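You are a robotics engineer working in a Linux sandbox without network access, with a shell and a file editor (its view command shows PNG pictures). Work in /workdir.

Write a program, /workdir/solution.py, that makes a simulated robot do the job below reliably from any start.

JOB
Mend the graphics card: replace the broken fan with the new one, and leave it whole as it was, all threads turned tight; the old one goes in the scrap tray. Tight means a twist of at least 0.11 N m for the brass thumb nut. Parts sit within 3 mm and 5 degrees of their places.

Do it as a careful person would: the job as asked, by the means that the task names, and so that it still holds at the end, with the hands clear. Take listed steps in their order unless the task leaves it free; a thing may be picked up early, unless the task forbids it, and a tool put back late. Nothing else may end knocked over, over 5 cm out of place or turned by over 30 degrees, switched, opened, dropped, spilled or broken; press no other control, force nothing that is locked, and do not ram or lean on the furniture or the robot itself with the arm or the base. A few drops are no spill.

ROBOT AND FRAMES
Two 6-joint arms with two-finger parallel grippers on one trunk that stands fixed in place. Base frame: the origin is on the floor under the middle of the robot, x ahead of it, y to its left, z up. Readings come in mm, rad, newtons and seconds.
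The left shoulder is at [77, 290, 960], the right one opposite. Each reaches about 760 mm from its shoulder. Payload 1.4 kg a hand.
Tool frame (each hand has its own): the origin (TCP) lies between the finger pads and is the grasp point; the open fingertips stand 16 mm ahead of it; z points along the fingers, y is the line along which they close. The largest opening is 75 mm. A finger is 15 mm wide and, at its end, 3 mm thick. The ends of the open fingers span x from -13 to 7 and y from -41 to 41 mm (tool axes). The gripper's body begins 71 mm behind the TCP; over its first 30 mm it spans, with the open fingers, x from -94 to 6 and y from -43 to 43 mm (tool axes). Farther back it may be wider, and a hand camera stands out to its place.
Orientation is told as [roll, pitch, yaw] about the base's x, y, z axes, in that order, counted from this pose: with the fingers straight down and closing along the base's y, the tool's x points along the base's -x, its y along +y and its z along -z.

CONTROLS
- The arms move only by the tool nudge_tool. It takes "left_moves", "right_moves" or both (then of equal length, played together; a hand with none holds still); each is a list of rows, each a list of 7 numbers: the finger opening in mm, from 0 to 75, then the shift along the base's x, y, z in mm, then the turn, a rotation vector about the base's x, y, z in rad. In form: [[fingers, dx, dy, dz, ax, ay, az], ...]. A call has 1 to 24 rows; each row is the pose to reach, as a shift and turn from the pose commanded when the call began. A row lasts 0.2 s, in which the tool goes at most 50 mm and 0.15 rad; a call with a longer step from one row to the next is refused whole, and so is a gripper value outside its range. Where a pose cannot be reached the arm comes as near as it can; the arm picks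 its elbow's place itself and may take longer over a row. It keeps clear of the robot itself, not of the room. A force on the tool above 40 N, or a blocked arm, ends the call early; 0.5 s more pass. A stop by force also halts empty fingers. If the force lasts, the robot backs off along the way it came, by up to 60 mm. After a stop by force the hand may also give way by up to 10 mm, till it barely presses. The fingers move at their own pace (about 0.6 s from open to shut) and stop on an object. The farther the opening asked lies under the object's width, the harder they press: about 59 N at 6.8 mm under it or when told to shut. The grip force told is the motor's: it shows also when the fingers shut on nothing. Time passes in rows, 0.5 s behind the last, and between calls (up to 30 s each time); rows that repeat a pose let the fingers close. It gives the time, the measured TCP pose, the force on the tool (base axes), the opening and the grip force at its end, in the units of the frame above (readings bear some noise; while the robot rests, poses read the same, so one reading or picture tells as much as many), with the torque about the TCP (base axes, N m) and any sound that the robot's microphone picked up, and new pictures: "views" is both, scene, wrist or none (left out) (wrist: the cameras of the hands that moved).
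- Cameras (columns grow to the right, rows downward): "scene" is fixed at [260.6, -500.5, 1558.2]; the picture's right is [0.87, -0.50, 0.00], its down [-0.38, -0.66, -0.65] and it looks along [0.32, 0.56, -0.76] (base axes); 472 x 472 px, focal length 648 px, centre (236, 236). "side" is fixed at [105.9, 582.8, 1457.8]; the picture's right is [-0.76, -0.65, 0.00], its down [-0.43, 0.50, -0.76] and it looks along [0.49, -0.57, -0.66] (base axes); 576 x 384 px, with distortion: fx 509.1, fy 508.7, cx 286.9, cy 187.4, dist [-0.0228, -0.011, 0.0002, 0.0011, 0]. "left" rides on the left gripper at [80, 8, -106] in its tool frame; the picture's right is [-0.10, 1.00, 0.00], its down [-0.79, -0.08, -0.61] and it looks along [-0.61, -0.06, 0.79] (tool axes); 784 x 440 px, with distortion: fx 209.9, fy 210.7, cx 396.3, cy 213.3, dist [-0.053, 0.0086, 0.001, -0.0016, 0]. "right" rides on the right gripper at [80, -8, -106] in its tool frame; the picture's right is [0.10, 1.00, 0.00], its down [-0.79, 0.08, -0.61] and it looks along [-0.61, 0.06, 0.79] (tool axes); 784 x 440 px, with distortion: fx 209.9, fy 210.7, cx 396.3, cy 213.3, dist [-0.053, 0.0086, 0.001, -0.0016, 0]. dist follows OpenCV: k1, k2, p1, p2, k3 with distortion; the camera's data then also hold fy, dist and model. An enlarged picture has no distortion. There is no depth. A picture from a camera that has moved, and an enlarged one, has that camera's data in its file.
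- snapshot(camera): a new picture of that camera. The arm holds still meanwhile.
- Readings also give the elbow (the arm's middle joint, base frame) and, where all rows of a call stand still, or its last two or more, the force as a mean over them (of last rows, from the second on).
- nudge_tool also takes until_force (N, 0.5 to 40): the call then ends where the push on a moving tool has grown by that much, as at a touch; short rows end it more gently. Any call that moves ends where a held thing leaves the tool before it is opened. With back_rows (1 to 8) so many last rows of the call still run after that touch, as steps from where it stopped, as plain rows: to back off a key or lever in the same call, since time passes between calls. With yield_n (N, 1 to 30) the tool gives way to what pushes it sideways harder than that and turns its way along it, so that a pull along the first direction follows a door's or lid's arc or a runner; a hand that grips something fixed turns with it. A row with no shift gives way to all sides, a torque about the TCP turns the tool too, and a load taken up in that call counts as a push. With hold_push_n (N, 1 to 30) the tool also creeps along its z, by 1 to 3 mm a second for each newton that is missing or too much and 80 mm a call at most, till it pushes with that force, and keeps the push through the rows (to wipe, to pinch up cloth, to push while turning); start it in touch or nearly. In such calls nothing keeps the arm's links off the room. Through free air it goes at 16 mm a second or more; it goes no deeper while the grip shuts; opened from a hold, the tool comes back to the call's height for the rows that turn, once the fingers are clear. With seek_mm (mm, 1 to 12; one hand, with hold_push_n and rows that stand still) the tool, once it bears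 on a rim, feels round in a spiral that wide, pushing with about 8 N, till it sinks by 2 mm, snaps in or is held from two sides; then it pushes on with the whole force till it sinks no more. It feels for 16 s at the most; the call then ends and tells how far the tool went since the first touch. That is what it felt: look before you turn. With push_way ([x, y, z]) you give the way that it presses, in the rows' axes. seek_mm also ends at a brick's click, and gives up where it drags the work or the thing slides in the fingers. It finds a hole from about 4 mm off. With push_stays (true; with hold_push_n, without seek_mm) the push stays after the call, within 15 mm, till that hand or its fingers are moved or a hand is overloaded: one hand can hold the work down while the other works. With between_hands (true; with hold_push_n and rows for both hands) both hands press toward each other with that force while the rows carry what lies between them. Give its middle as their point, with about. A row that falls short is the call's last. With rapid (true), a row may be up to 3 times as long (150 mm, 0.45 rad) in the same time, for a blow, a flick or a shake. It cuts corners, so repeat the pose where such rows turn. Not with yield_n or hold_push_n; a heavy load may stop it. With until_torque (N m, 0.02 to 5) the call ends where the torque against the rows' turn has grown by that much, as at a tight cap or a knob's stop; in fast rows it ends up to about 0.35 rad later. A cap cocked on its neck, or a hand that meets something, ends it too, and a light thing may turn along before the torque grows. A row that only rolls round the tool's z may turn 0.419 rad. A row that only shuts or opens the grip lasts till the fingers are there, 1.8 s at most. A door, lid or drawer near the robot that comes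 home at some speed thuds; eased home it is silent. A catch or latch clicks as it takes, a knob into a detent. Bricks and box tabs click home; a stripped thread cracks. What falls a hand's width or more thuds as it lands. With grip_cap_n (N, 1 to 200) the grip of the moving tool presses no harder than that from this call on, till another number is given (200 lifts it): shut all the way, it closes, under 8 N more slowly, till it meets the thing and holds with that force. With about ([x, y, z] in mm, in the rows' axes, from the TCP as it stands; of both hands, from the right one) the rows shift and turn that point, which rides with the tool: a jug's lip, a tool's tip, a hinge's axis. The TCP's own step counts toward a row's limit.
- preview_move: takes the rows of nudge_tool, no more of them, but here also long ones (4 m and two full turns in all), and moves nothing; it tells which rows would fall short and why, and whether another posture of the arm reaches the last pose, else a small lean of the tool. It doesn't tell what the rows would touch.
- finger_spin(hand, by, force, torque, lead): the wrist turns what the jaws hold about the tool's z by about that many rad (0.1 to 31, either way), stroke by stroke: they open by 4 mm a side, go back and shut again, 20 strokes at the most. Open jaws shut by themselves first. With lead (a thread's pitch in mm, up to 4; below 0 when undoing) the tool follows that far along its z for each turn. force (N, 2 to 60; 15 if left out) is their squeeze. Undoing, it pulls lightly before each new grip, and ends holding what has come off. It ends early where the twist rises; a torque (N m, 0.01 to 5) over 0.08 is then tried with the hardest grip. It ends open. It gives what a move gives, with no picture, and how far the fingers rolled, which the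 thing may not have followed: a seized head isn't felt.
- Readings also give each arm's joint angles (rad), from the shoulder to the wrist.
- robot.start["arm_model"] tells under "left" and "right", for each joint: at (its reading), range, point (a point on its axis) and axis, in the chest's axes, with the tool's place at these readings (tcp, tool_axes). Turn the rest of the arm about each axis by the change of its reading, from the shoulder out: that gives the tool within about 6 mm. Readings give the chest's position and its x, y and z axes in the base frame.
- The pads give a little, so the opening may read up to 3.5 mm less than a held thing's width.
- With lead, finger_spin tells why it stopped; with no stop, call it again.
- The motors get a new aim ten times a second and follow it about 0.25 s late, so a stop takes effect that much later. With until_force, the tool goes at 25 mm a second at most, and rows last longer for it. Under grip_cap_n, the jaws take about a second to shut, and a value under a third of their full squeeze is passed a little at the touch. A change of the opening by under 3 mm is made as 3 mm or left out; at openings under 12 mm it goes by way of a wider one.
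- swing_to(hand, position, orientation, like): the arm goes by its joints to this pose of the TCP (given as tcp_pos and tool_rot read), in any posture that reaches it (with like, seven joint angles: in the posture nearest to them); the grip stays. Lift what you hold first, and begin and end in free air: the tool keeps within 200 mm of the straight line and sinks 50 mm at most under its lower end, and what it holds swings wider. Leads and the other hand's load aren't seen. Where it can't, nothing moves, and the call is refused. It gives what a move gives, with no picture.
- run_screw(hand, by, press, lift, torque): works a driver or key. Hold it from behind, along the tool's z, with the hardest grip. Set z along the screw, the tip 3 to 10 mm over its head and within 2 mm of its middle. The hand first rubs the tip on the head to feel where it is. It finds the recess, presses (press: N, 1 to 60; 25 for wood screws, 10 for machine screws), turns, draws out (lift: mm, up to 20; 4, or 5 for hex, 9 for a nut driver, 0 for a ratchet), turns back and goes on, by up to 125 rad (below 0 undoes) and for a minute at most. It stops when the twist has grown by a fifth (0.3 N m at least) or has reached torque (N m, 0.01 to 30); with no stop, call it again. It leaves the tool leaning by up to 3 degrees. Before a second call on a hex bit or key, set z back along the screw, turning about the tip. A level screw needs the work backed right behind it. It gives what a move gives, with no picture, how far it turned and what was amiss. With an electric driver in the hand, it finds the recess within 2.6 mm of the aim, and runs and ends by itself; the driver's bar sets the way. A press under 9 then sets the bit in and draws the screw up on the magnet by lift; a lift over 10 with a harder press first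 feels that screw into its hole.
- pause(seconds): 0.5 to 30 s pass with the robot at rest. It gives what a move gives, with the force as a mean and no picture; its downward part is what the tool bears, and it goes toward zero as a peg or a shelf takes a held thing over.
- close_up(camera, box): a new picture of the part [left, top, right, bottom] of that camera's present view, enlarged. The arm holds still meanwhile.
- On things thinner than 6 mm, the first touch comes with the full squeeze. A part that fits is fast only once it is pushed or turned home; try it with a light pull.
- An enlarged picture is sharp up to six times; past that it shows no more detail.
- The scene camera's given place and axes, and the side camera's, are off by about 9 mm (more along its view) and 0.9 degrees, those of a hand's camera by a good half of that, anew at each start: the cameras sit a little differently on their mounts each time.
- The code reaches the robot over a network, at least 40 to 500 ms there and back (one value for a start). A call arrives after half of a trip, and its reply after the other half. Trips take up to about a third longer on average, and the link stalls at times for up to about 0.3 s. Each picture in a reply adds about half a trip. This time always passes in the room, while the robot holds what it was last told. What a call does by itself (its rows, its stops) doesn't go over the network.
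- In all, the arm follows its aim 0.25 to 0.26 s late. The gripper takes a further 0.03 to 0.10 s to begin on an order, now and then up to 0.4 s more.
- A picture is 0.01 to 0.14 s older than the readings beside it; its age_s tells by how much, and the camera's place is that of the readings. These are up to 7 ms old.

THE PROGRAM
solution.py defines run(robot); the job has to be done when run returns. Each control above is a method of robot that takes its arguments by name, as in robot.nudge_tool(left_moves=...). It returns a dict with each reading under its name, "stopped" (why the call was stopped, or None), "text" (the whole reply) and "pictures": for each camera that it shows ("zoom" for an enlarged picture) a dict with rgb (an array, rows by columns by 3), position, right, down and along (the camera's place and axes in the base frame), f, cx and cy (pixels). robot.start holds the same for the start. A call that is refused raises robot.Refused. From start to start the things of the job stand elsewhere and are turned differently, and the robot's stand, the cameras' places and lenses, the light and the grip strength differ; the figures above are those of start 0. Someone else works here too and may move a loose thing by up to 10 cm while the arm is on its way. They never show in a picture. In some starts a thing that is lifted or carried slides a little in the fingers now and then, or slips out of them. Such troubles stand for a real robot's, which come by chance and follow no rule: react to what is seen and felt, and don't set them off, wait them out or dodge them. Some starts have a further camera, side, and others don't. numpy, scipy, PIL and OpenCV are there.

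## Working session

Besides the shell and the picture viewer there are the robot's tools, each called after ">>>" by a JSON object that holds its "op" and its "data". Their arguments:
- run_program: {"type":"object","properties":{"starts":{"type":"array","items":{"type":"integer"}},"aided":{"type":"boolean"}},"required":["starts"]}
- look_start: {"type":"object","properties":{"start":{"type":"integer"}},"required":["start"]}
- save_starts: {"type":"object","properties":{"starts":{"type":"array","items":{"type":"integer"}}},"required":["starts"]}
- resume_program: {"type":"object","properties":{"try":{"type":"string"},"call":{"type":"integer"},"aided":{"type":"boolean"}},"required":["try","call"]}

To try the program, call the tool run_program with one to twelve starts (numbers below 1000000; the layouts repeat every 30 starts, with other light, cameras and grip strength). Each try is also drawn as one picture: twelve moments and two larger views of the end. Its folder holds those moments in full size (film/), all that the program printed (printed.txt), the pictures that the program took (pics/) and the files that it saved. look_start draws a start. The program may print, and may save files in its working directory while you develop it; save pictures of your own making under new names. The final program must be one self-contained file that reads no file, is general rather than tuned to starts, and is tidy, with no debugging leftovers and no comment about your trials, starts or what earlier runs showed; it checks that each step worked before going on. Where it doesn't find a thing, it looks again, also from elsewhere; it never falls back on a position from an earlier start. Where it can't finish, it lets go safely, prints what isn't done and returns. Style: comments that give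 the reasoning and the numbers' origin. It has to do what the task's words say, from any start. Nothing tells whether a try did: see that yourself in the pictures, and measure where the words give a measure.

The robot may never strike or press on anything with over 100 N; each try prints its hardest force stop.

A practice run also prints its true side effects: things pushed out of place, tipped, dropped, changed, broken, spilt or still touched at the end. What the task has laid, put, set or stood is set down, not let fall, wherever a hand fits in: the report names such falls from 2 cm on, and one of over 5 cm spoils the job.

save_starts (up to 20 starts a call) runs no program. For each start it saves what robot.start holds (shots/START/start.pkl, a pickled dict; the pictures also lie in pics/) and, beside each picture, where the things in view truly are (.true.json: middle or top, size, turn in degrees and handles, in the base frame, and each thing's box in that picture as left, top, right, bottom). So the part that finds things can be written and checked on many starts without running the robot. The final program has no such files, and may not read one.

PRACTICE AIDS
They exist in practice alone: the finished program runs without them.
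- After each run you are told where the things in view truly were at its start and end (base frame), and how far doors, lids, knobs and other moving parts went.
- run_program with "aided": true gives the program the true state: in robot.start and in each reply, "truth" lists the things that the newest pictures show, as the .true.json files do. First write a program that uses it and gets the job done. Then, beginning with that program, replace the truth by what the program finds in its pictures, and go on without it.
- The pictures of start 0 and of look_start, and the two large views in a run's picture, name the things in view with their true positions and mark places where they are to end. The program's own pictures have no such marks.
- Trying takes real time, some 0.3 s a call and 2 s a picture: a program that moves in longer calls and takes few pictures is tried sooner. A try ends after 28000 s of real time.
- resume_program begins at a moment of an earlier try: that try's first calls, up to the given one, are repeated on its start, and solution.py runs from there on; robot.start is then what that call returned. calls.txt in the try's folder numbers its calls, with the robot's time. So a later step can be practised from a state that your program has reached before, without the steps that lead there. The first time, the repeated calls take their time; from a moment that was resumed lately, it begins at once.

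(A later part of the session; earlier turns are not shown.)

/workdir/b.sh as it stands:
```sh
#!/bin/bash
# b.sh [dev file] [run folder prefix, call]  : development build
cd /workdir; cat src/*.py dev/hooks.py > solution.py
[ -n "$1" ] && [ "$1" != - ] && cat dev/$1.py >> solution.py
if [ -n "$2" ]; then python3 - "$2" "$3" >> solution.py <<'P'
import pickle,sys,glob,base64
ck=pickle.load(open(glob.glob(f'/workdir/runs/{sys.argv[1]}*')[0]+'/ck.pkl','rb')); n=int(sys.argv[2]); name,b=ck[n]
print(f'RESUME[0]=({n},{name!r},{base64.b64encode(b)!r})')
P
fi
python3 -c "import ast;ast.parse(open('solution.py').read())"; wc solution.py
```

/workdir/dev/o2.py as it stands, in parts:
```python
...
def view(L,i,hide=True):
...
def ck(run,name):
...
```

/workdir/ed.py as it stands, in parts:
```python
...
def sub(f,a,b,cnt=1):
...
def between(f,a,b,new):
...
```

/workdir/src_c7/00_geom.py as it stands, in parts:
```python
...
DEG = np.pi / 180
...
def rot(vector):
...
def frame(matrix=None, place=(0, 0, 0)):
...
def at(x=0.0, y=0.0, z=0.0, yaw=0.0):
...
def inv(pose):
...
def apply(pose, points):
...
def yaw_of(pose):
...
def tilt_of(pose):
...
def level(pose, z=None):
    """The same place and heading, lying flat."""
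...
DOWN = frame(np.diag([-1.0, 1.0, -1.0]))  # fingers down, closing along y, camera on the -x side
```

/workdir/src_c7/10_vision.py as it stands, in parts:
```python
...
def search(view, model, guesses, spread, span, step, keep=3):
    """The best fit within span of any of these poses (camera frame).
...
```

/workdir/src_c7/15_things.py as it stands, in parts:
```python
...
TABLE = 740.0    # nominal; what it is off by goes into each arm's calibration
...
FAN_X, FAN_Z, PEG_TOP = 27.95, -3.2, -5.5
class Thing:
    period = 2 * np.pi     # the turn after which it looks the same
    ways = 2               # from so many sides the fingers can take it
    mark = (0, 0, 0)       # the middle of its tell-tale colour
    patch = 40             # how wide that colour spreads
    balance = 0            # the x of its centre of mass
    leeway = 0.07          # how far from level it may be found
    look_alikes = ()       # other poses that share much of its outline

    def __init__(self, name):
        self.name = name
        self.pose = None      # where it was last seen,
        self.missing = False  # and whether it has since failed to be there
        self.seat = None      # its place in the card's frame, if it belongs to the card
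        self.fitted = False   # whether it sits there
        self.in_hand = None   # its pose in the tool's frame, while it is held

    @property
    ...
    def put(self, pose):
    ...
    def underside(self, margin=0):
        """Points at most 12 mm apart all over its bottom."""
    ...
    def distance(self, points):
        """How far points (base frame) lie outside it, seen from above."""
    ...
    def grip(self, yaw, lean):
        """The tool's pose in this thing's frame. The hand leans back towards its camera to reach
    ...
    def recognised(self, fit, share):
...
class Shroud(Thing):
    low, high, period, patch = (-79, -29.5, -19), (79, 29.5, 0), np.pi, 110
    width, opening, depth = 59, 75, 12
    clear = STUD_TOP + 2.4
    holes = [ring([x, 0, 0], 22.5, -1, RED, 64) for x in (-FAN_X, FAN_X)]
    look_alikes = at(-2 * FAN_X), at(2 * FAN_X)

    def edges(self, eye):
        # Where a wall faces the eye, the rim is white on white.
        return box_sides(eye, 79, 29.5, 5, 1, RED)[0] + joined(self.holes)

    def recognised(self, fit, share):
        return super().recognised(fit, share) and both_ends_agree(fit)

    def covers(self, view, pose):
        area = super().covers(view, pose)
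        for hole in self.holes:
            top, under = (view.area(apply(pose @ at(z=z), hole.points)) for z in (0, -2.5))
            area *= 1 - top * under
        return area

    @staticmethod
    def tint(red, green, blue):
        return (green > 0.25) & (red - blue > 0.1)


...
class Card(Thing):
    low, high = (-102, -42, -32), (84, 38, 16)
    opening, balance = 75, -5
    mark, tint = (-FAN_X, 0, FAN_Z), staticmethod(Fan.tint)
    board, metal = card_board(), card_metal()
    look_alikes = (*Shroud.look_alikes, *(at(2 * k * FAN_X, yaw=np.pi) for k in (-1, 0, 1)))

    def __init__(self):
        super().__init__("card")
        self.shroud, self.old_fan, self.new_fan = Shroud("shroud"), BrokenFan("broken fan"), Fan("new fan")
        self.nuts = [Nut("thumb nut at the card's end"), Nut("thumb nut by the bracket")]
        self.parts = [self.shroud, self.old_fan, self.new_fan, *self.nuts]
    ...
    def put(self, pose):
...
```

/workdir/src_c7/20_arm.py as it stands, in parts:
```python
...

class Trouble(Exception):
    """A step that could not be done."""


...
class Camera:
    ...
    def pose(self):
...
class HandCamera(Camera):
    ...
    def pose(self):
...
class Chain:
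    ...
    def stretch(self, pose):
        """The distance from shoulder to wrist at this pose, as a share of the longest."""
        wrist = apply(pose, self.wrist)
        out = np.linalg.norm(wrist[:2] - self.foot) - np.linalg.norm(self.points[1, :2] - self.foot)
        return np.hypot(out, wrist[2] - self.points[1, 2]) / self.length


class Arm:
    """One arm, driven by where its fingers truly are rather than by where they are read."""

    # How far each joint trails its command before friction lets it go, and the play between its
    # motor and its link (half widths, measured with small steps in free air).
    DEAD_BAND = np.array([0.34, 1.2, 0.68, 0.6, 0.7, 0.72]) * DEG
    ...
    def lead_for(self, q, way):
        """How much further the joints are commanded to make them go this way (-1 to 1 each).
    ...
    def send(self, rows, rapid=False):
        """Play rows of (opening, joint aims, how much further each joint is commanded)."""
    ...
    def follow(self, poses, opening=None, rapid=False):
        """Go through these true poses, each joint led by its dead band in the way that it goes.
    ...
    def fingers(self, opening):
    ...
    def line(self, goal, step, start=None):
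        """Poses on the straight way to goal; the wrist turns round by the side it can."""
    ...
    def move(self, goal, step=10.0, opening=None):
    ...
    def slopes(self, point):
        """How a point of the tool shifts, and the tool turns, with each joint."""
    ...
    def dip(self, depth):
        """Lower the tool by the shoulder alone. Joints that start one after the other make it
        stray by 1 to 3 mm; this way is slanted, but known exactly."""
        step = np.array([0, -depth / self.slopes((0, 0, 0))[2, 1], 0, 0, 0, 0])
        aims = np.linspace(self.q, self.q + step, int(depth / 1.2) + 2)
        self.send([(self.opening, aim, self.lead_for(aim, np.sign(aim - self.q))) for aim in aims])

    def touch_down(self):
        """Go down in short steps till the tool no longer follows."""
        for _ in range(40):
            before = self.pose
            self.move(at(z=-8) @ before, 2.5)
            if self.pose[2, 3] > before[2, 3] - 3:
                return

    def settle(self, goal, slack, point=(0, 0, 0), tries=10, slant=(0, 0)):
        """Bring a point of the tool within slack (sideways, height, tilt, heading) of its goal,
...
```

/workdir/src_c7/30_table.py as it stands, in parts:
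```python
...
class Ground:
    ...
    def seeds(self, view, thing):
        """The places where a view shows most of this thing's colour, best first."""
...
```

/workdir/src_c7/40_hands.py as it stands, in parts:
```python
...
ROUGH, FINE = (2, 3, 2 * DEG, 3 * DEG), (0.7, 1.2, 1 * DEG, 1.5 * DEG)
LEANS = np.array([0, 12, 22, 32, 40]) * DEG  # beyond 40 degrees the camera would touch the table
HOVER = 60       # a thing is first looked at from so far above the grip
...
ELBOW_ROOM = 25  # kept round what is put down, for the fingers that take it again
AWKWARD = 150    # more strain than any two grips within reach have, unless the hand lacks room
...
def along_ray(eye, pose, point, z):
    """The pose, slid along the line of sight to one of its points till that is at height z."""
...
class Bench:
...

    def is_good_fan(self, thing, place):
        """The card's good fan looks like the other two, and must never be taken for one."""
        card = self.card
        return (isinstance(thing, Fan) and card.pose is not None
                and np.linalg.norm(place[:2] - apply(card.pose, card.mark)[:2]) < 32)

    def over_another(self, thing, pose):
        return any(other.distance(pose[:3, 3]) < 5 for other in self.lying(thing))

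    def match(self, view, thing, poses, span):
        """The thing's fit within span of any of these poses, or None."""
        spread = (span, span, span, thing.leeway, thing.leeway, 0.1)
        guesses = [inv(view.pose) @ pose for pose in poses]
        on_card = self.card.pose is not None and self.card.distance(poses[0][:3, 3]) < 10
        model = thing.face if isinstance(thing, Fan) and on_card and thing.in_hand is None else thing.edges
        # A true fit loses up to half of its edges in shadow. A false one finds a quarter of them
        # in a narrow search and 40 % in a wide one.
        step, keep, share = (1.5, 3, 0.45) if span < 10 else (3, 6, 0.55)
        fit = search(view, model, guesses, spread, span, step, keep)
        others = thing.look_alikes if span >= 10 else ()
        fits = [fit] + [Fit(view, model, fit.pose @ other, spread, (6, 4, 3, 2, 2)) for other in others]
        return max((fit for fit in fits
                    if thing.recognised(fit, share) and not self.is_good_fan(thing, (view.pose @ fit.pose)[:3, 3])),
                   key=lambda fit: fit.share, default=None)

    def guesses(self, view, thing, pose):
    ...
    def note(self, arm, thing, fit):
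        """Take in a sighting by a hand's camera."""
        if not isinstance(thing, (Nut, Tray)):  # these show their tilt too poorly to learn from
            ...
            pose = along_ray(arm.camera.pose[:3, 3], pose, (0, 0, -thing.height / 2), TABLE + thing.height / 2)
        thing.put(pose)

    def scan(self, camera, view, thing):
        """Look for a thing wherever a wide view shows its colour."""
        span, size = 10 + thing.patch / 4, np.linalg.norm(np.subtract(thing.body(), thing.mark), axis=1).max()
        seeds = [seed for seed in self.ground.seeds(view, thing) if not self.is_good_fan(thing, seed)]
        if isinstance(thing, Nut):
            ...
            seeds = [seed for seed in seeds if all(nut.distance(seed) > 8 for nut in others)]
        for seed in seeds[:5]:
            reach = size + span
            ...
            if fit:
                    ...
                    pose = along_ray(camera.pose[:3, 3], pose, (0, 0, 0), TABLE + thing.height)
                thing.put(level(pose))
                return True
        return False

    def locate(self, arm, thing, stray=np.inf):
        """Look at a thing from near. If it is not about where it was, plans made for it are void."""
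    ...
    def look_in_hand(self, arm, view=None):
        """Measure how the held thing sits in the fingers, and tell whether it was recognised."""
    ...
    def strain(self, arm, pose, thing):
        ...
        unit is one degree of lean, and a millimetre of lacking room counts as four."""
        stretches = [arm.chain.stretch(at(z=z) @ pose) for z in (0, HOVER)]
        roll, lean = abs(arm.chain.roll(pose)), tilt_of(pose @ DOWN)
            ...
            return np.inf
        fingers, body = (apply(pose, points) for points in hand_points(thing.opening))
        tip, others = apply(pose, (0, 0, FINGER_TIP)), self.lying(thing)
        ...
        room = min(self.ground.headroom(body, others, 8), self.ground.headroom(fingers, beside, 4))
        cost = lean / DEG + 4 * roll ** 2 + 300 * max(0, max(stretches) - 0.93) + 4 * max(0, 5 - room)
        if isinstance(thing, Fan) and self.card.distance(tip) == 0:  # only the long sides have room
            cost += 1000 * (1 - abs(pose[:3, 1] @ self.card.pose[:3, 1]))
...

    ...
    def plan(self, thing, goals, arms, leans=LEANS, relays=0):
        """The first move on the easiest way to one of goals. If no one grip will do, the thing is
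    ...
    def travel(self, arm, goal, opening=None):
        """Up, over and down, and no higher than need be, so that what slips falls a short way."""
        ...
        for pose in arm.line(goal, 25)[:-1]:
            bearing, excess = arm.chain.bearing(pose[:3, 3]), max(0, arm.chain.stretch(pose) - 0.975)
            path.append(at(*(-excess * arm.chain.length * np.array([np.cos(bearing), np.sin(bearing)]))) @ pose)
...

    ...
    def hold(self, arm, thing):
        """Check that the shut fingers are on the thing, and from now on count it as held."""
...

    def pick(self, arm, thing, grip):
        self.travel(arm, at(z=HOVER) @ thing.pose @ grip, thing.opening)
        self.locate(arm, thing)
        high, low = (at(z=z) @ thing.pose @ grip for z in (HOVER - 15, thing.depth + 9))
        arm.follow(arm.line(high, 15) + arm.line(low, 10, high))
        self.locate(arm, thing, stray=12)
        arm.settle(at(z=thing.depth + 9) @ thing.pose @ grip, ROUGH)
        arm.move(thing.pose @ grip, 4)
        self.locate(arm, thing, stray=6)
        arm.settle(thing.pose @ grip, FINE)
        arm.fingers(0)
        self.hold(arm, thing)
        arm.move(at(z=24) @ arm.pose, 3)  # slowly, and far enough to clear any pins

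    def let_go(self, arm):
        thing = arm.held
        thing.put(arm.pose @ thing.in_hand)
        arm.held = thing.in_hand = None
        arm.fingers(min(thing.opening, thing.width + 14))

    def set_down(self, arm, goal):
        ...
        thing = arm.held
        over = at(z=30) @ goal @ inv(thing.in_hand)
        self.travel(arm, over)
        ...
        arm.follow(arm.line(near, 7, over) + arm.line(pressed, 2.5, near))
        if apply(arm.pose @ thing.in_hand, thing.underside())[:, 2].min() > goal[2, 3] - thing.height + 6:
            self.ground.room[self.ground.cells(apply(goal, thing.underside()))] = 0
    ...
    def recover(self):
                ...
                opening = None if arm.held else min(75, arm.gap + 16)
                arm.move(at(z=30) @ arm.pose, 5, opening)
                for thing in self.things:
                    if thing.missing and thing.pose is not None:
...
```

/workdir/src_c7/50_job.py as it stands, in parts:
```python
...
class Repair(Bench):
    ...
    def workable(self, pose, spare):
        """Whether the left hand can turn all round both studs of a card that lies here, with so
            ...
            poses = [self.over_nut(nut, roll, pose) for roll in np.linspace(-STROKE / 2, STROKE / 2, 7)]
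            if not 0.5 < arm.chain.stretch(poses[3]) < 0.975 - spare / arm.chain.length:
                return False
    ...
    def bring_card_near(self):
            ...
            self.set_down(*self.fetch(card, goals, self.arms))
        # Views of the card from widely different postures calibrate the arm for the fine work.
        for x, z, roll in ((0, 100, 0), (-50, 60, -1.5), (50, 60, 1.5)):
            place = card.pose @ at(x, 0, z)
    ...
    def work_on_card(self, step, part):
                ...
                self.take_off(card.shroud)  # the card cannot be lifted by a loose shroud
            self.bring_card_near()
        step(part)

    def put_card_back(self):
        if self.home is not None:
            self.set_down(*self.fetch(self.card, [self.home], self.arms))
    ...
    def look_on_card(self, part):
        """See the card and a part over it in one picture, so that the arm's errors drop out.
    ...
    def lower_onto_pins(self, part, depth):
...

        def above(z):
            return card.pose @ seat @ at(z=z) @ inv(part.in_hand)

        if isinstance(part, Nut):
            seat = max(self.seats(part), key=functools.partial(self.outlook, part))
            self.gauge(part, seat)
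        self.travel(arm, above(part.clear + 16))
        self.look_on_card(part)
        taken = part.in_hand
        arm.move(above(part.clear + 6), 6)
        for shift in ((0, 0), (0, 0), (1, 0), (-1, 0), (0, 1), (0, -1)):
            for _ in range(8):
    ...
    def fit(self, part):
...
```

View /workdir/m.png

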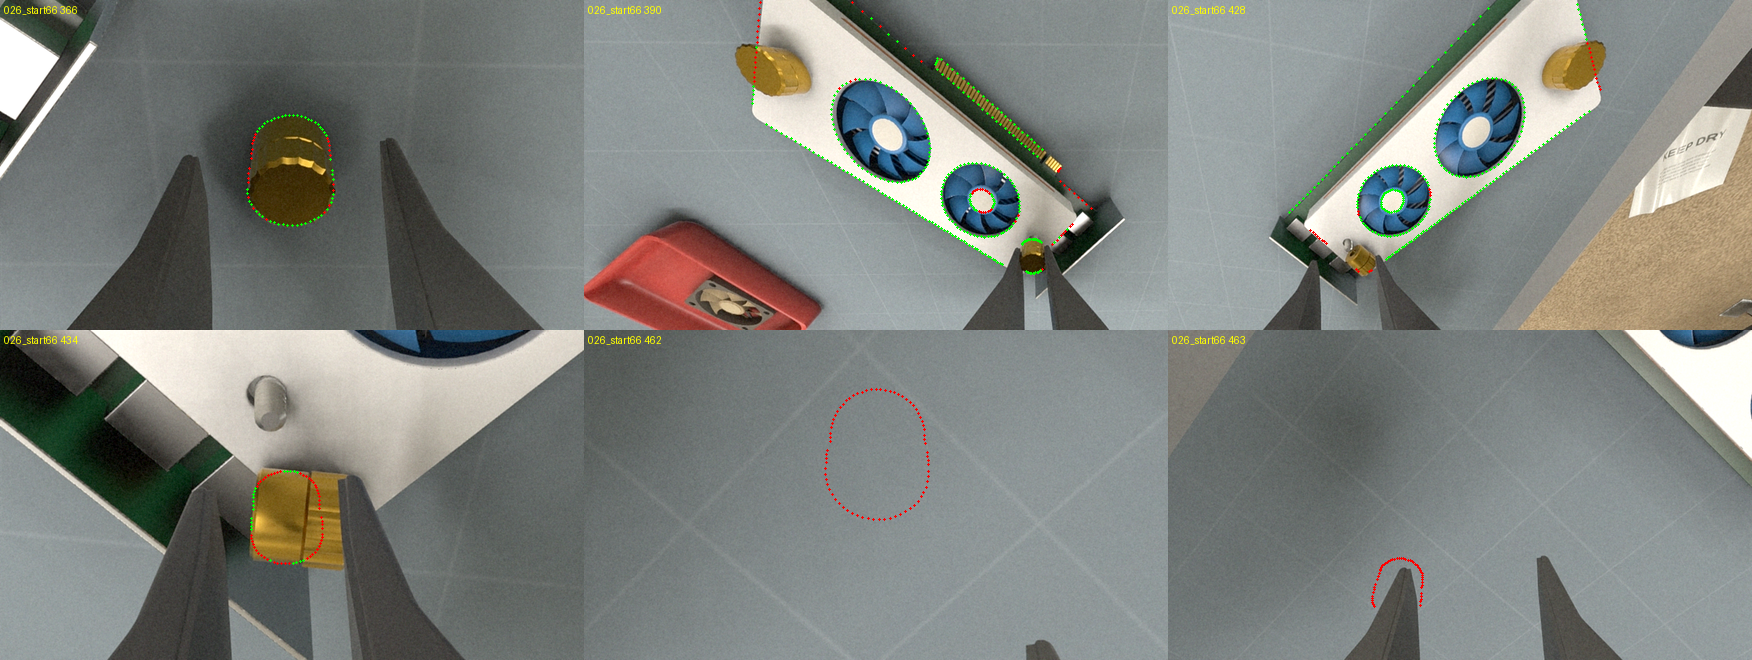

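```bash
cd /workdir && for f in $(grep -l "left the tool" runs/*/trace.txt); do echo $f; grep -B8 "reply.*left the tool" $f | grep "pick \|set_down\|reply\|lifts" | cut -c1-110; done; cat > t.py <<'E'
import glob,re,numpy as np
# in-hand refits that moved more than usual
for r in sorted(glob.glob('runs/02[1256]*')):
    held=None; out=[]
    for l in open(r+'/trace.txt'):
        if 'picked' in l or 'lifts_off True' in l: held=True
        if 'let_go' in l or 'turned' in l: held=None
        m=re.search(r'\[(\d+) .*fit (.*) span (4.5|15) n \S+ (\S+) (FAIL)? ?\[(.*?)\]',l)
        if m and held:
            v=np.array(m[6].split(),float)
            if m[5] or np.linalg.norm(v[:2])>3.2 or np.linalg.norm(v[3:])>4: out.append(f'{m[1]} {m[2][-6:]} {m[3]} {m[5] or ""} {v}')
    if out: print(r,*out[:5],sep='\n    ')
E
python3 t.py | cut -c1-100 | head -70
```

```text
runs/020_start5/trace.txt
[35 49.6]   set_down left card [490.  370.  772.  -87.4   0. ]
[36 53.6]    reply stopped in row 14 (left hand): the held thing left the tool; the commanded pose is now the 
runs/021_start7/trace.txt
[191 489.9]    reply stopped in row 11 (left hand): the held thing left the tool; the commanded pose is now th
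runs/024_start75/trace.txt
[92 173.2]   set_down left card [ 415.   190.   772.  -178.8    0. ]
[93 175.9]    reply stopped in row 6 (left hand): the held thing left the tool; the commanded pose is now the 
runs/024_start77/trace.txt
[132 232.5]   set_down left card [ 430.   445.   772.  -120.1    0. ]
[133 235.4]    reply stopped in row 9 (left hand): the held thing left the tool; the commanded pose is now the
runs/022_start61
    245 shroud 4.5 FAIL [-0.4 -0.2 -0.7 -1.   0.8 -0.1]
    245 shroud 15 FAIL [ 0.7 -0.7  1.2 -1.1 -0.2 -0.9]
    249 shroud 4.5 FAIL [ 0.9 -0.8  1.5 -1.1 -0.3 -1.1]
    249 shroud 15 FAIL [ 0.9 -0.8  1.5 -1.1 -0.4 -1.1]
    263 shroud 4.5 FAIL [-0.7  1.3  0.6  0.  -0.   0.2]
```

```bash
cd /workdir && cat ed.py && cat > t.py <<'E'
exec(open('ed.py').read())
between(A,'''        step = np.array([0, -depth / self.slopes''','''    def touch_down''','''        shoulder = np.eye(6)[1]
        goal = self.q - shoulder * depth / self.slopes((0, 0, 0))[2, 1]
        aims = np.linspace(self.q, goal, int(depth / 1.2) + 2)
        self.send([(self.opening, aim, self.lead_for(aim, np.sign(aim - self.q))) for aim in aims])
        # Its friction varies by some mm, so what it fell short by is commanded on top.
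        aims = np.linspace(self.q, self.q + shoulder * (goal - self.q), 4)
        self.send([(self.opening, aim, self.lead) for aim in aims[1:]])

''')
sub(A,'''        return np.hypot(out, wrist[2] - self.points[1, 2]) / self.length
''','''        return np.hypot(out, wrist[2] - self.points[1, 2]) / self.length

    def canted(self, pose, cants):
        """The pose, tipped towards one finger by the first of these angles that brings it within reach."""
        axis = np.cross([0, 0, 1], pose[:3, 1])
        poses = (frame(rot(cant * axis) @ pose[:3, :3], pose[:3, 3]) for cant in cants)
        return next((tipped for tipped in poses if self.stretch(tipped) <= REACH), pose)
''')
sub(A,'''class Trouble(Exception):''','''REACH = 0.975  # of the arm's length; a straighter elbow no longer moves the hand in and out


class Trouble(Exception):''')
sub(T,'''    look_alikes = ()       # other poses that share much of its outline
''','''    look_alikes = ()       # other poses that share much of its outline
    cants = (0,)           # how far the hand may tip sideways to reach it
''')
sub(T,'''        self.missing = False  # and whether it has since failed to be there
''','''        self.seen_by = None   # with which camera,
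        self.missing = False  # and whether it has since failed to be there
''')
sub(T,'''    look_alikes = at(-2 * FAN_X), at(2 * FAN_X)
''','''    look_alikes = at(-2 * FAN_X), at(2 * FAN_X)
    cants = np.array([0, 4, -4, 8, -8, 12, -12]) * DEG  # each degree gains 4 mm; the higher pad keeps 6 mm of hold
''')
sub(T,'''    opening, balance = 75, -5
''','''    opening, balance, cants = 75, -5, Shroud.cants
''')
# strain
between(H,'''        stretches = [arm.chain.stretch(at(z=z) @ pose)''','''        fingers, body =''','''        low, high = (arm.chain.stretch(at(z=z) @ pose) for z in (0, HOVER))
        roll, lean = abs(arm.chain.roll(pose)), tilt_of(pose @ DOWN)
        if min(low, high) < 0.45 or roll + 0.6 * lean > 1.8:
            return np.inf
        if high > REACH and arm.chain.stretch(arm.chain.canted(at(z=HOVER) @ pose, thing.cants)) > REACH:
            return np.inf
''')
sub(H,'''300 * max(0, max(stretches) - 0.93) + 4 * max(0, 5 - room)
''','''300 * max(0, high - 0.93) + 4 * max(0, 5 - room)
        cost += AWKWARD * (high > REACH)
''')
sub(H,'arm.chain.stretch(pose) - 0.975)','arm.chain.stretch(pose) - REACH)')
sub(J,'< 0.975 - spare','< REACH - spare')
between(H,'''    def pick(self, arm, thing, grip):''','''    def let_go''','''    def pick(self, arm, thing, grip):
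        def above(z):
            return arm.chain.canted(at(z=z) @ thing.pose @ grip, thing.cants)

        self.travel(arm, above(HOVER), thing.opening)
        self.locate(arm, thing, stray=40)
        high, low = above(HOVER - 15), above(thing.depth + 9)
        arm.follow(arm.line(high, 15) + arm.line(low, 10, high))
        self.locate(arm, thing, stray=12)
        arm.settle(above(thing.depth + 9), ROUGH)
        arm.move(above(0), 4)
        self.locate(arm, thing, stray=6)
        arm.settle(above(0), FINE)
        arm.fingers(0)
        thing.put(above(0) @ inv(grip))  # canted pads tip it along
        self.hold(arm, thing)
        arm.move(at(z=24) @ arm.pose, 3)  # slowly, and far enough to clear any pins

''')
between(H,'''        over = at(z=30) @ goal @ inv(thing.in_hand)''','''        if apply(arm.pose @ thing.in_hand, thing.underside())''','''
        def above(z):
            return arm.chain.canted(at(z=z) @ goal @ inv(thing.in_hand), thing.cants)

        over = above(30)
        self.travel(arm, over)
        self.look_in_hand(arm)
        # The joints are soft: the card hangs 13 mm low, and 5 mm too far presses with about 4 N.
        near = above(8 + np.clip(over[2, 3] - arm.pose[2, 3], 0, 15))
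        arm.follow(arm.line(near, 7, over) + arm.line(above(-5), 2.5, near))
''')
sub(H,'''                arm.move(at(z=30) @ arm.pose, 5, opening)
''','''                arm.move(at(z=30 * (arm.pose[2, 3] < TABLE + 100)) @ arm.pose, 5, opening)
''')
between(H,'''    def is_good_fan''','''    def over_another''','''    def is_another(self, thing, eye, place):
        """Whether what is seen there is not the thing but its twin: the card's good fan, which
        must never be taken for one of the other two, or the other nut."""
        card = self.card
        if isinstance(thing, Fan):
            return card.pose is not None and np.linalg.norm(place[:2] - apply(card.pose, card.mark)[:2]) < 32
        return isinstance(thing, Nut) and thing.in_hand is None and any(
            nut.distance(along_ray(eye, at(*place), (0, 0, 0), nut.pose[2, 3])[:3, 3]) < 8
            for nut in card.nuts if nut is not thing and not nut.missing)

''')
sub(H,'''        return max((fit for fit in fits
                    if thing.recognised(fit, share) and not self.is_good_fan(thing, (view.pose @ fit.pose)[:3, 3])),
                   key=lambda fit: fit.share, default=None)
''','''        fits = [fit for fit in fits if not self.is_another(thing, view.pose[:3, 3], (view.pose @ fit.pose)[:3, 3])]
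        return max((fit for fit in fits if thing.recognised(fit, share)), key=lambda fit: fit.share, default=None)
''')
between(H,'''        seeds = [seed for seed in self.ground.seeds(view, thing) if not''','''        for seed in seeds[:5]''','''        seeds = [seed for seed in self.ground.seeds(view, thing) if not self.is_another(thing, view.pose[:3, 3], seed)]
''')
sub(H,'''        thing.put(pose)

    def scan''','''        thing.put(pose)
        thing.seen_by = arm.camera

    def scan''')
sub(H,'''                thing.put(level(pose))
''','''                thing.put(level(pose))
                thing.seen_by = camera
''')
sub(J,'''        # Views of the card from widely different postures calibrate the arm for the fine work.
        for x, z, roll''','''        self.study_card()

    def study_card(self):
        """Views of the card from widely different postures calibrate the arm for the fine work."""
        card = self.card
        for x, z, roll''')
sub(J,'''            self.bring_card_near()
        step(part)
''','''            self.bring_card_near()
        elif card.seen_by is not self.left.camera:  # the two arms' reckonings differ by up to 25 mm
            self.study_card()
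        step(part)
''')
sub(J,'''        def above(z):
            return card.pose @ seat @ at(z=z) @ inv(part.in_hand)
''','''        def above(z, aside=(0, 0)):
            return card.pose @ seat @ at(*aside, z) @ inv(part.in_hand)

        def off_seat():
            self.look_on_card(part)
            return (inv(card.pose @ seat) @ arm.pose @ part.in_hand)[:3, 3]
''')
sub(J,'''            self.look_on_card(part)
            if (inv(card.pose @ seat) @ arm.pose @ part.in_hand)[2, 3] < depth + 1.7:
                return
''','''            off = off_seat()
            if isinstance(part, Nut):
                # On the stud's tip it stands only 3.3 mm higher, and would fall when let go. Pushed
                # across the stud, it then drops in or slides away, while one that is in stays.
                arm.move(above(depth - 5, -3 * off[:2] / np.linalg.norm(off[:2])), 1.5)
                off = off_seat()
            if off[2] < depth + 1.7 and np.linalg.norm(off[:2]) < 1.8:
                return
''')
E
python3 t.py && ./b.sh - && grep -n "0.975" src/*.py; cat > t.py <<'E'
exec(open('dev/o2.py').read())
J=ck('026_start80','bring the card')
c=J.card
for margin, turns in ((ELBOW_ROOM, (0, -20, 20, -45, 45)),):
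    spots = J.spots(c, c.pose[:3, 3], yaw_of(c.pose) + np.array(turns) * DEG, margin)
    goals = list(itertools.islice((spot for spot in spots if J.workable(spot, 20)), 6))
    t=time.time(); m=J.plan(c,goals,J.arms,LEANS,2); print(time.time()-t,m.strain,m.arm.side,m.goal[:3,3],tilt_of(m.grip@DOWN)/DEG,any(m.goal is g for g in goals))
E
python3 t.py
```

```text
A='src/20_arm.py'; J='src/50_job.py'; T='src/15_things.py'; H='src/40_hands.py'; G='src/30_table.py'; VV='src/10_vision.py'; K='dev/hooks.py'
def sub(f,a,b,cnt=1):
    s=open(f).read(); assert s.count(a)>=1,(f,a); open(f,'w').write(s.replace(a,b,cnt))
def between(f,a,b,new):
    s=open(f).read(); i=s.index(a); j=s.index(b,i) if b else len(s); open(f,'w').write(s[:i]+new+s[j:])
 1912 11714 95043 solution.py
src/20_arm.py:5:REACH = 0.975  # of the arm's length; a straighter elbow no longer moves the hand in and out
2.1330480575561523 197.05665695233068 left [460. 145. 772.] 0.0 True
```

>>> {"op": "run_program", "data": {"starts": [80,66,81,82,83,84,85,86,87,88,89,94], "aided": true}}

```text
start 80: the program ran to its end; ended at 1189 s after 574 calls; force stops 0; side effects: none; picture: runs/027_start80/film.png
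truly, at the start (base frame, mm): graphics card middle [554.0, 99.0, 760.0], turned -104.0 degrees; blue fan middle [562.0, 117.0, 764.0], turned -104.0 degrees; new fan middle [437.0, -32.0, 745.0], turned 88.0 degrees; fan shroud middle [555.0, 89.0, 763.0], turned -104.0 degrees; brass thumb nut middle [571.0, 154.0, 780.0], turned -104.0 degrees; brass thumb nut middle [539.0, 24.0, 780.0], turned -104.0 degrees; broken fan middle [549.0, 62.0, 764.0], turned -104.0 degrees; scrap tray top [520.0, -250.0, 744.0], turned -90.0 degrees; scrap tray middle [520.0, -250.0, 753.0], turned -90.0 degrees
truly, at the end (base frame, mm): graphics card middle [549.0, 105.0, 760.0], turned -104.0 degrees; blue fan middle [556.0, 123.0, 764.0], turned -104.0 degrees; new fan middle [543.0, 68.0, 764.0], turned 166.0 degrees; fan shroud middle [551.0, 95.0, 763.0], turned -104.0 degrees; brass thumb nut middle [567.0, 161.0, 780.0], turned -97.0 degrees; brass thumb nut middle [533.0, 31.0, 780.0], turned -126.0 degrees; broken fan middle [521.0, -249.0, 749.0], turned -179.0 degrees; scrap tray top [520.0, -250.0, 744.0], turned -90.0 degrees; scrap tray middle [520.0, -250.0, 753.0], turned -90.0 degrees
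The fan is replaced, both nuts are tight, and the broken fan is in the scrap tray.
calls 574 sim 1188.5 real 1550

start 66: the program ran to its end; ended at 1109 s after 517 calls; force stops 0; side effects: none; picture: runs/027_start66/film.png
truly, at the start (base frame, mm): graphics card middle [447.0, 171.0, 760.0], turned -130.0 degrees; blue fan middle [462.0, 183.0, 764.0], turned -130.0 degrees; new fan middle [596.0, 174.0, 745.0], turned -16.0 degrees; fan shroud middle [444.0, 162.0, 763.0], turned -130.0 degrees; brass thumb nut middle [487.0, 213.0, 780.0], turned -130.0 degrees; brass thumb nut middle [401.0, 111.0, 780.0], turned -130.0 degrees; broken fan middle [426.0, 141.0, 764.0], turned -130.0 degrees; scrap tray top [558.0, -62.0, 744.0], turned -63.0 degrees; scrap tray middle [558.0, -62.0, 753.0], turned -63.0 degrees
truly, at the end (base frame, mm): graphics card middle [448.0, 173.0, 760.0], turned -130.0 degrees; blue fan middle [462.0, 186.0, 764.0], turned -130.0 degrees; new fan middle [426.0, 143.0, 764.0], turned 50.0 degrees; fan shroud middle [444.0, 165.0, 763.0], turned -131.0 degrees; brass thumb nut middle [487.0, 216.0, 780.0], turned -123.0 degrees; brass thumb nut middle [401.0, 113.0, 780.0], turned -162.0 degrees; broken fan middle [559.0, -59.0, 749.0], turned -149.0 degrees; scrap tray top [558.0, -62.0, 744.0], turned -63.0 degrees
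The fan is replaced, both nuts are tight, and the broken fan is in the scrap tray.
calls 517 sim 1109.1 real 1436

start 81: the program ran to its end; ended at 1070 s after 554 calls; force stops 0; side effects: none; picture: runs/027_start81/film.png
truly, at the start (base frame, mm): graphics card middle [525.0, 111.0, 760.0], turned -69.0 degrees; blue fan middle [521.0, 130.0, 764.0], turned -69.0 degrees; new fan middle [344.0, -178.0, 745.0], turned 177.0 degrees; fan shroud middle [531.0, 103.0, 763.0], turned -69.0 degrees; brass thumb nut middle [508.0, 166.0, 780.0], turned -69.0 degrees; brass thumb nut middle [555.0, 41.0, 780.0], turned -69.0 degrees; broken fan middle [541.0, 77.0, 764.0], turned -69.0 degrees; scrap tray top [515.0, -129.0, 744.0], turned 137.0 degrees; scrap tray middle [515.0, -129.0, 753.0], turned 137.0 degrees
truly, at the end (base frame, mm): graphics card middle [517.0, 114.0, 760.0], turned -69.0 degrees; blue fan middle [514.0, 133.0, 764.0], turned -69.0 degrees; new fan middle [534.0, 81.0, 764.0], turned -69.0 degrees; fan shroud middle [524.0, 108.0, 763.0], turned -69.0 degrees; brass thumb nut middle [499.0, 170.0, 780.0], turned 8.0 degrees; brass thumb nut middle [547.0, 44.0, 780.0], turned -50.0 degrees; broken fan middle [514.0, -129.0, 749.0], turned -149.0 degrees; scrap tray top [515.0, -129.0, 744.0], turned 137.0 degrees; scrap tray middle [515.0, -129.0, 753.0], turned 137.0 degrees
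Trying to fit the new fan: the new fan is not where it was.
The fan is replaced, both nuts are tight, and the broken fan is in the scrap tray.
calls 554 sim 1070.4 real 1399

start 82: the program ran to its end; ended at 935 s after 462 calls; force stops 0; side effects: none; picture: runs/027_start82/film.png
truly, at the start (base frame, mm): graphics card middle [375.0, 164.0, 760.0], turned -59.0 degrees; blue fan middle [367.0, 182.0, 764.0], turned -59.0 degrees; new fan middle [414.0, 9.0, 745.0], turned 32.0 degrees; fan shroud middle [382.0, 158.0, 763.0], turned -59.0 degrees; brass thumb nut middle [348.0, 215.0, 780.0], turned -59.0 degrees; brass thumb nut middle [416.0, 100.0, 780.0], turned -59.0 degrees; broken fan middle [396.0, 134.0, 764.0], turned -59.0 degrees; scrap tray top [539.0, 108.0, 744.0], turned -2.0 degrees; scrap tray middle [539.0, 108.0, 753.0], turned -2.0 degrees; leaflet middle [730.0, 140.0, 873.0], turned -91.0 degrees
truly, at the end (base frame, mm): graphics card middle [377.0, 163.0, 760.0], turned -60.0 degrees; blue fan middle [370.0, 181.0, 764.0], turned -60.0 degrees; new fan middle [397.0, 133.0, 764.0], turned 30.0 degrees; fan shroud middle [383.0, 157.0, 763.0], turned -60.0 degrees; brass thumb nut middle [351.0, 215.0, 780.0], turned 1.0 degrees; brass thumb nut middle [417.0, 98.0, 780.0], turned 0.0 degrees; broken fan middle [533.0, 107.0, 749.0], turned -29.0 degrees; scrap tray top [539.0, 108.0, 744.0], turned -2.0 degrees; scrap tray middle [539.0, 108.0, 753.0], turned -2.0 degrees
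The fan is replaced, both nuts are tight, and the broken fan is in the scrap tray.
calls 462 sim 935.1 real 1241

start 83: the program ran to its end; ended at 601 s after 295 calls; force stops 0; side effects: none; picture: runs/027_start83/film.png
truly, at the start (base frame, mm): graphics card middle [538.0, 81.0, 760.0], turned -100.0 degrees; blue fan middle [544.0, 99.0, 764.0], turned -100.0 degrees; new fan middle [353.0, -50.0, 745.0], turned 51.0 degrees; fan shroud middle [539.0, 72.0, 763.0], turned -100.0 degrees; brass thumb nut middle [551.0, 138.0, 780.0], turned -100.0 degrees; brass thumb nut middle [528.0, 6.0, 780.0], turned -100.0 degrees; broken fan middle [534.0, 44.0, 764.0], turned -100.0 degrees; scrap tray top [448.0, -257.0, 744.0], turned -38.0 degrees; scrap tray middle [448.0, -257.0, 753.0], turned -38.0 degrees
truly, at the end (base frame, mm): graphics card middle [465.0, 112.0, 760.0], turned -103.0 degrees; blue fan middle [473.0, 130.0, 764.0], turned -103.0 degrees; new fan middle [353.0, -50.0, 745.0], turned 51.0 degrees; fan shroud middle [428.0, 190.0, 765.0], turned -101.0 degrees; brass thumb nut middle [503.0, 243.0, 748.0], turned -65.0 degrees; brass thumb nut middle [365.0, 80.0, 748.0], turned -64.0 degrees; broken fan middle [460.0, 75.0, 764.0], turned -103.0 degrees; scrap tray top [448.0, -257.0, 744.0], turned -38.0 degrees; scrap tray middle [448.0, -257.0, 753.0], turned -38.0 degrees
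Trying to bring the card within reach: the left arm stopped: stopped in row 14 (left hand): the held thing left the tool; the commanded pose is now the measured one.
Trying to take off the shroud: the left arm stopped: stopped in row 4 (left hand): the held thing left the tool; the commanded pose is now the measured one.
Trying to take off the shroud: the shroud has moved.
Trying to take off the shroud: the shroud has moved.
Trying to take off the shroud: the left arm stopped: stopped in row 11 (left hand): the held thing left the tool; the commanded pose is now the measured one.
Trying to take off the shroud: the fingers shut to 60.1 mm, which is not the shroud.
Trying to take off the shroud: the fingers shut to 60.7 mm, which is not the shroud.
Trying to take off the shroud: the fingers shut to 60.4 mm, which is not the shroud.
Trying to take off the shroud: the shroud has moved.
Not done: take off the shroud; put the broken fan in the scrap tray; fit the new fan; fit the shroud; screw on the thumb nut at the card's end; screw on the thumb nut by the bracket; put the card back; take the hands clear
calls 295 sim 600.9 real 772

start 84: the program ran to its end; ended at 1016 s after 535 calls; force stops 0; side effects: none; picture: runs/027_start84/film.png
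truly, at the start (base frame, mm): graphics card middle [440.0, 220.0, 760.0], turned -76.0 degrees; blue fan middle [438.0, 240.0, 764.0], turned -76.0 degrees; new fan middle [591.0, 133.0, 745.0], turned 42.0 degrees; fan shroud middle [445.0, 212.0, 763.0], turned -76.0 degrees; brass thumb nut middle [428.0, 277.0, 780.0], turned -76.0 degrees; brass thumb nut middle [461.0, 148.0, 780.0], turned -76.0 degrees; broken fan middle [452.0, 185.0, 764.0], turned -76.0 degrees; scrap tray top [570.0, -150.0, 744.0], turned -90.0 degrees; scrap tray middle [570.0, -150.0, 753.0], turned -90.0 degrees
truly, at the end (base frame, mm): graphics card middle [436.0, 218.0, 760.0], turned -78.0 degrees; blue fan middle [436.0, 238.0, 764.0], turned -78.0 degrees; new fan middle [447.0, 183.0, 764.0], turned -78.0 degrees; fan shroud middle [442.0, 210.0, 763.0], turned -79.0 degrees; brass thumb nut middle [428.0, 276.0, 780.0], turned -10.0 degrees; brass thumb nut middle [455.0, 145.0, 780.0], turned -24.0 degrees; broken fan middle [570.0, -150.0, 749.0], turned -60.0 degrees; scrap tray top [570.0, -150.0, 744.0], turned -90.0 degrees; scrap tray middle [570.0, -150.0, 753.0], turned -90.0 degrees
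The fan is replaced, both nuts are tight, and the broken fan is in the scrap tray.
calls 535 sim 1016.2 real 1313

start 85: the program ran to its end; ended at 986 s after 519 calls; force stops 0; side effects: none; picture: runs/027_start85/film.png
truly, at the start (base frame, mm): graphics card middle [453.0, 267.0, 760.0], turned -55.0 degrees; blue fan middle [445.0, 284.0, 764.0], turned -55.0 degrees; new fan middle [353.0, -112.0, 745.0], turned -54.0 degrees; fan shroud middle [461.0, 261.0, 763.0], turned -55.0 degrees; brass thumb nut middle [423.0, 316.0, 780.0], turned -55.0 degrees; brass thumb nut middle [499.0, 206.0, 780.0], turned -55.0 degrees; broken fan middle [477.0, 238.0, 764.0], turned -55.0 degrees; scrap tray top [486.0, 42.0, 744.0], turned 53.0 degrees; scrap tray middle [486.0, 42.0, 753.0], turned 53.0 degrees
truly, at the end (base frame, mm): graphics card middle [452.0, 268.0, 760.0], turned -58.0 degrees; blue fan middle [445.0, 285.0, 764.0], turned -58.0 degrees; new fan middle [475.0, 238.0, 764.0], turned 32.0 degrees; fan shroud middle [460.0, 262.0, 763.0], turned -58.0 degrees; brass thumb nut middle [424.0, 318.0, 780.0], turned 11.0 degrees; brass thumb nut middle [495.0, 205.0, 780.0], turned -45.0 degrees; broken fan middle [486.0, 45.0, 749.0], turned 61.0 degrees; scrap tray top [486.0, 42.0, 744.0], turned 53.0 degrees; scrap tray middle [486.0, 42.0, 753.0], turned 53.0 degrees
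The fan is replaced, both nuts are tight, and the broken fan is in the scrap tray.
calls 519 sim 985.9 real 1308

start 86: the program ran to its end; ended at 995 s after 482 calls; force stops 0; side effects: none; picture: runs/027_start86/film.png
truly, at the start (base frame, mm): graphics card middle [441.0, 192.0, 760.0], turned -119.0 degrees; blue fan middle [453.0, 207.0, 764.0], turned -119.0 degrees; new fan middle [369.0, -81.0, 745.0], turned 54.0 degrees; fan shroud middle [439.0, 183.0, 763.0], turned -119.0 degrees; brass thumb nut middle [472.0, 241.0, 780.0], turned -119.0 degrees; brass thumb nut middle [406.0, 125.0, 780.0], turned -119.0 degrees; broken fan middle [425.0, 159.0, 764.0], turned -119.0 degrees; scrap tray top [520.0, -50.0, 744.0], turned -90.0 degrees; scrap tray middle [520.0, -50.0, 753.0], turned -90.0 degrees; leaflet middle [685.0, 283.0, 873.0], turned -98.0 degrees
truly, at the end (base frame, mm): graphics card middle [451.0, 193.0, 760.0], turned -119.0 degrees; blue fan middle [463.0, 208.0, 764.0], turned -119.0 degrees; new fan middle [436.0, 159.0, 764.0], turned -119.0 degrees; fan shroud middle [450.0, 184.0, 763.0], turned -119.0 degrees; brass thumb nut middle [481.0, 242.0, 780.0], turned -96.0 degrees; brass thumb nut middle [416.0, 125.0, 780.0], turned -149.0 degrees; broken fan middle [524.0, -45.0, 749.0], turned -149.0 degrees; scrap tray top [520.0, -50.0, 744.0], turned -90.0 degrees; scrap tray middle [520.0, -50.0, 753.0], turned -90.0 degrees; leaflet middle [685.0, 283.0, 873.0], turned -98.0 degrees
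The fan is replaced, both nuts are tight, and the broken fan is in the scrap tray.
calls 482 sim 995.4 real 1302

start 87: the program ran to its end; ended at 1219 s after 619 calls; force stops 0; side effects: none; picture: runs/027_start87/film.png
truly, at the start (base frame, mm): graphics card middle [490.0, 60.0, 760.0], turned -91.0 degrees; blue fan middle [493.0, 79.0, 764.0], turned -91.0 degrees; new fan middle [596.0, 34.0, 745.0], turned 45.0 degrees; fan shroud middle [493.0, 51.0, 763.0], turned -91.0 degrees; brass thumb nut middle [494.0, 118.0, 780.0], turned -91.0 degrees; brass thumb nut middle [492.0, -16.0, 780.0], turned -91.0 degrees; broken fan middle [492.0, 23.0, 764.0], turned -91.0 degrees; scrap tray top [645.0, -150.0, 744.0], turned -77.0 degrees; scrap tray middle [645.0, -150.0, 753.0], turned -77.0 degrees
truly, at the end (base frame, mm): graphics card middle [483.0, 63.0, 760.0], turned -90.0 degrees; blue fan middle [486.0, 82.0, 764.0], turned -90.0 degrees; new fan middle [486.0, 26.0, 764.0], turned 0.0 degrees; fan shroud middle [486.0, 55.0, 763.0], turned -91.0 degrees; brass thumb nut middle [486.0, 121.0, 780.0], turned -23.0 degrees; brass thumb nut middle [485.0, -13.0, 780.0], turned -119.0 degrees; broken fan middle [644.0, -154.0, 749.0], turned -149.0 degrees; scrap tray top [645.0, -150.0, 744.0], turned -77.0 degrees
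Trying to fit the new fan: the new fan is not where it was.
The fan is replaced, both nuts are tight, and the broken fan is in the scrap tray.
calls 619 sim 1218.4 real 1571

start 88: the program ran to its end; ended at 1123 s after 594 calls; force stops 0; side effects: none; picture: runs/027_start88/film.png
truly, at the start (base frame, mm): graphics card middle [518.0, 166.0, 760.0], turned -140.0 degrees; blue fan middle [535.0, 176.0, 764.0], turned -140.0 degrees; new fan middle [377.0, -81.0, 745.0], turned 88.0 degrees; fan shroud middle [514.0, 158.0, 763.0], turned -140.0 degrees; brass thumb nut middle [565.0, 202.0, 780.0], turned -140.0 degrees; brass thumb nut middle [463.0, 115.0, 780.0], turned -140.0 degrees; broken fan middle [492.0, 140.0, 764.0], turned -140.0 degrees; scrap tray top [517.0, -102.0, 744.0], turned -59.0 degrees; scrap tray middle [517.0, -102.0, 753.0], turned -59.0 degrees
truly, at the end (base frame, mm): graphics card middle [523.0, 169.0, 760.0], turned -138.0 degrees; blue fan middle [539.0, 179.0, 764.0], turned -138.0 degrees; new fan middle [498.0, 142.0, 764.0], turned -48.0 degrees; fan shroud middle [518.0, 160.0, 763.0], turned -139.0 degrees; brass thumb nut middle [568.0, 205.0, 780.0], turned -72.0 degrees; brass thumb nut middle [468.0, 116.0, 780.0], turned -163.0 degrees; broken fan middle [523.0, -99.0, 749.0], turned -151.0 degrees; scrap tray top [517.0, -102.0, 744.0], turned -59.0 degrees; scrap tray middle [517.0, -102.0, 753.0], turned -59.0 degrees
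Trying to fit the new fan: the new fan is not where it was.
The fan is replaced, both nuts are tight, and the broken fan is in the scrap tray.
calls 594 sim 1123.1 real 1470

start 89: the program ran to its end; ended at 1328 s after 626 calls; force stops 0; side effects: none; picture: runs/027_start89/film.png
truly, at the start (base frame, mm): graphics card middle [542.0, 99.0, 760.0], turned -29.0 degrees; blue fan middle [526.0, 111.0, 764.0], turned -29.0 degrees; new fan middle [328.0, -182.0, 745.0], turned 45.0 degrees; fan shroud middle [551.0, 98.0, 763.0], turned -29.0 degrees; brass thumb nut middle [492.0, 130.0, 780.0], turned -29.0 degrees; brass thumb nut middle [610.0, 66.0, 780.0], turned -29.0 degrees; broken fan middle [575.0, 85.0, 764.0], turned -29.0 degrees; scrap tray top [471.0, -121.0, 744.0], turned -133.0 degrees; scrap tray middle [471.0, -121.0, 753.0], turned -133.0 degrees
truly, at the end (base frame, mm): graphics card middle [528.0, 101.0, 760.0], turned -29.0 degrees; blue fan middle [513.0, 113.0, 764.0], turned -29.0 degrees; new fan middle [562.0, 86.0, 764.0], turned 151.0 degrees; fan shroud middle [537.0, 100.0, 763.0], turned -30.0 degrees; brass thumb nut middle [478.0, 132.0, 780.0], turned -54.0 degrees; brass thumb nut middle [595.0, 67.0, 780.0], turned -60.0 degrees; broken fan middle [476.0, -117.0, 749.0], turned 29.0 degrees; scrap tray top [471.0, -121.0, 744.0], turned -133.0 degrees; scrap tray middle [471.0, -121.0, 753.0], turned -133.0 degrees
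Trying to screw on the thumb nut by the bracket: the left hand bears on something.
Trying to screw on the thumb nut by the bracket: the left hand bears on something.
Trying to screw on the thumb nut by the bracket: the left hand bears on something.
The fan is replaced, both nuts are tight, and the broken fan is in the scrap tray.
calls 626 sim 1328.2 real 1613

start 94: the program ran to its end; ended at 1144 s after 560 calls; force stops 0; side effects: none; picture: runs/027_start94/film.png
truly, at the start (base frame, mm): graphics card middle [466.0, 129.0, 760.0], turned -45.0 degrees; blue fan middle [454.0, 144.0, 764.0], turned -45.0 degrees; new fan middle [634.0, 106.0, 745.0], turned 177.0 degrees; fan shroud middle [474.0, 125.0, 763.0], turned -45.0 degrees; brass thumb nut middle [426.0, 172.0, 780.0], turned -45.0 degrees; brass thumb nut middle [522.0, 78.0, 780.0], turned -45.0 degrees; broken fan middle [494.0, 105.0, 764.0], turned -45.0 degrees; scrap tray top [438.0, -153.0, 744.0], turned 23.0 degrees; scrap tray middle [438.0, -153.0, 753.0], turned 23.0 degrees
truly, at the end (base frame, mm): graphics card middle [476.0, 136.0, 760.0], turned -43.0 degrees; blue fan middle [465.0, 151.0, 764.0], turned -43.0 degrees; new fan middle [506.0, 113.0, 764.0], turned 137.0 degrees; fan shroud middle [486.0, 132.0, 763.0], turned -43.0 degrees; brass thumb nut middle [436.0, 178.0, 780.0], turned 24.0 degrees; brass thumb nut middle [534.0, 86.0, 780.0], turned 62.0 degrees; broken fan middle [439.0, -159.0, 749.0], turned -147.0 degrees; scrap tray top [438.0, -153.0, 744.0], turned 23.0 degrees; scrap tray middle [438.0, -153.0, 753.0], turned 23.0 degrees
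The fan is replaced, both nuts are tight, and the broken fan is in the scrap tray.
calls 560 sim 1143.7 real 1509
```

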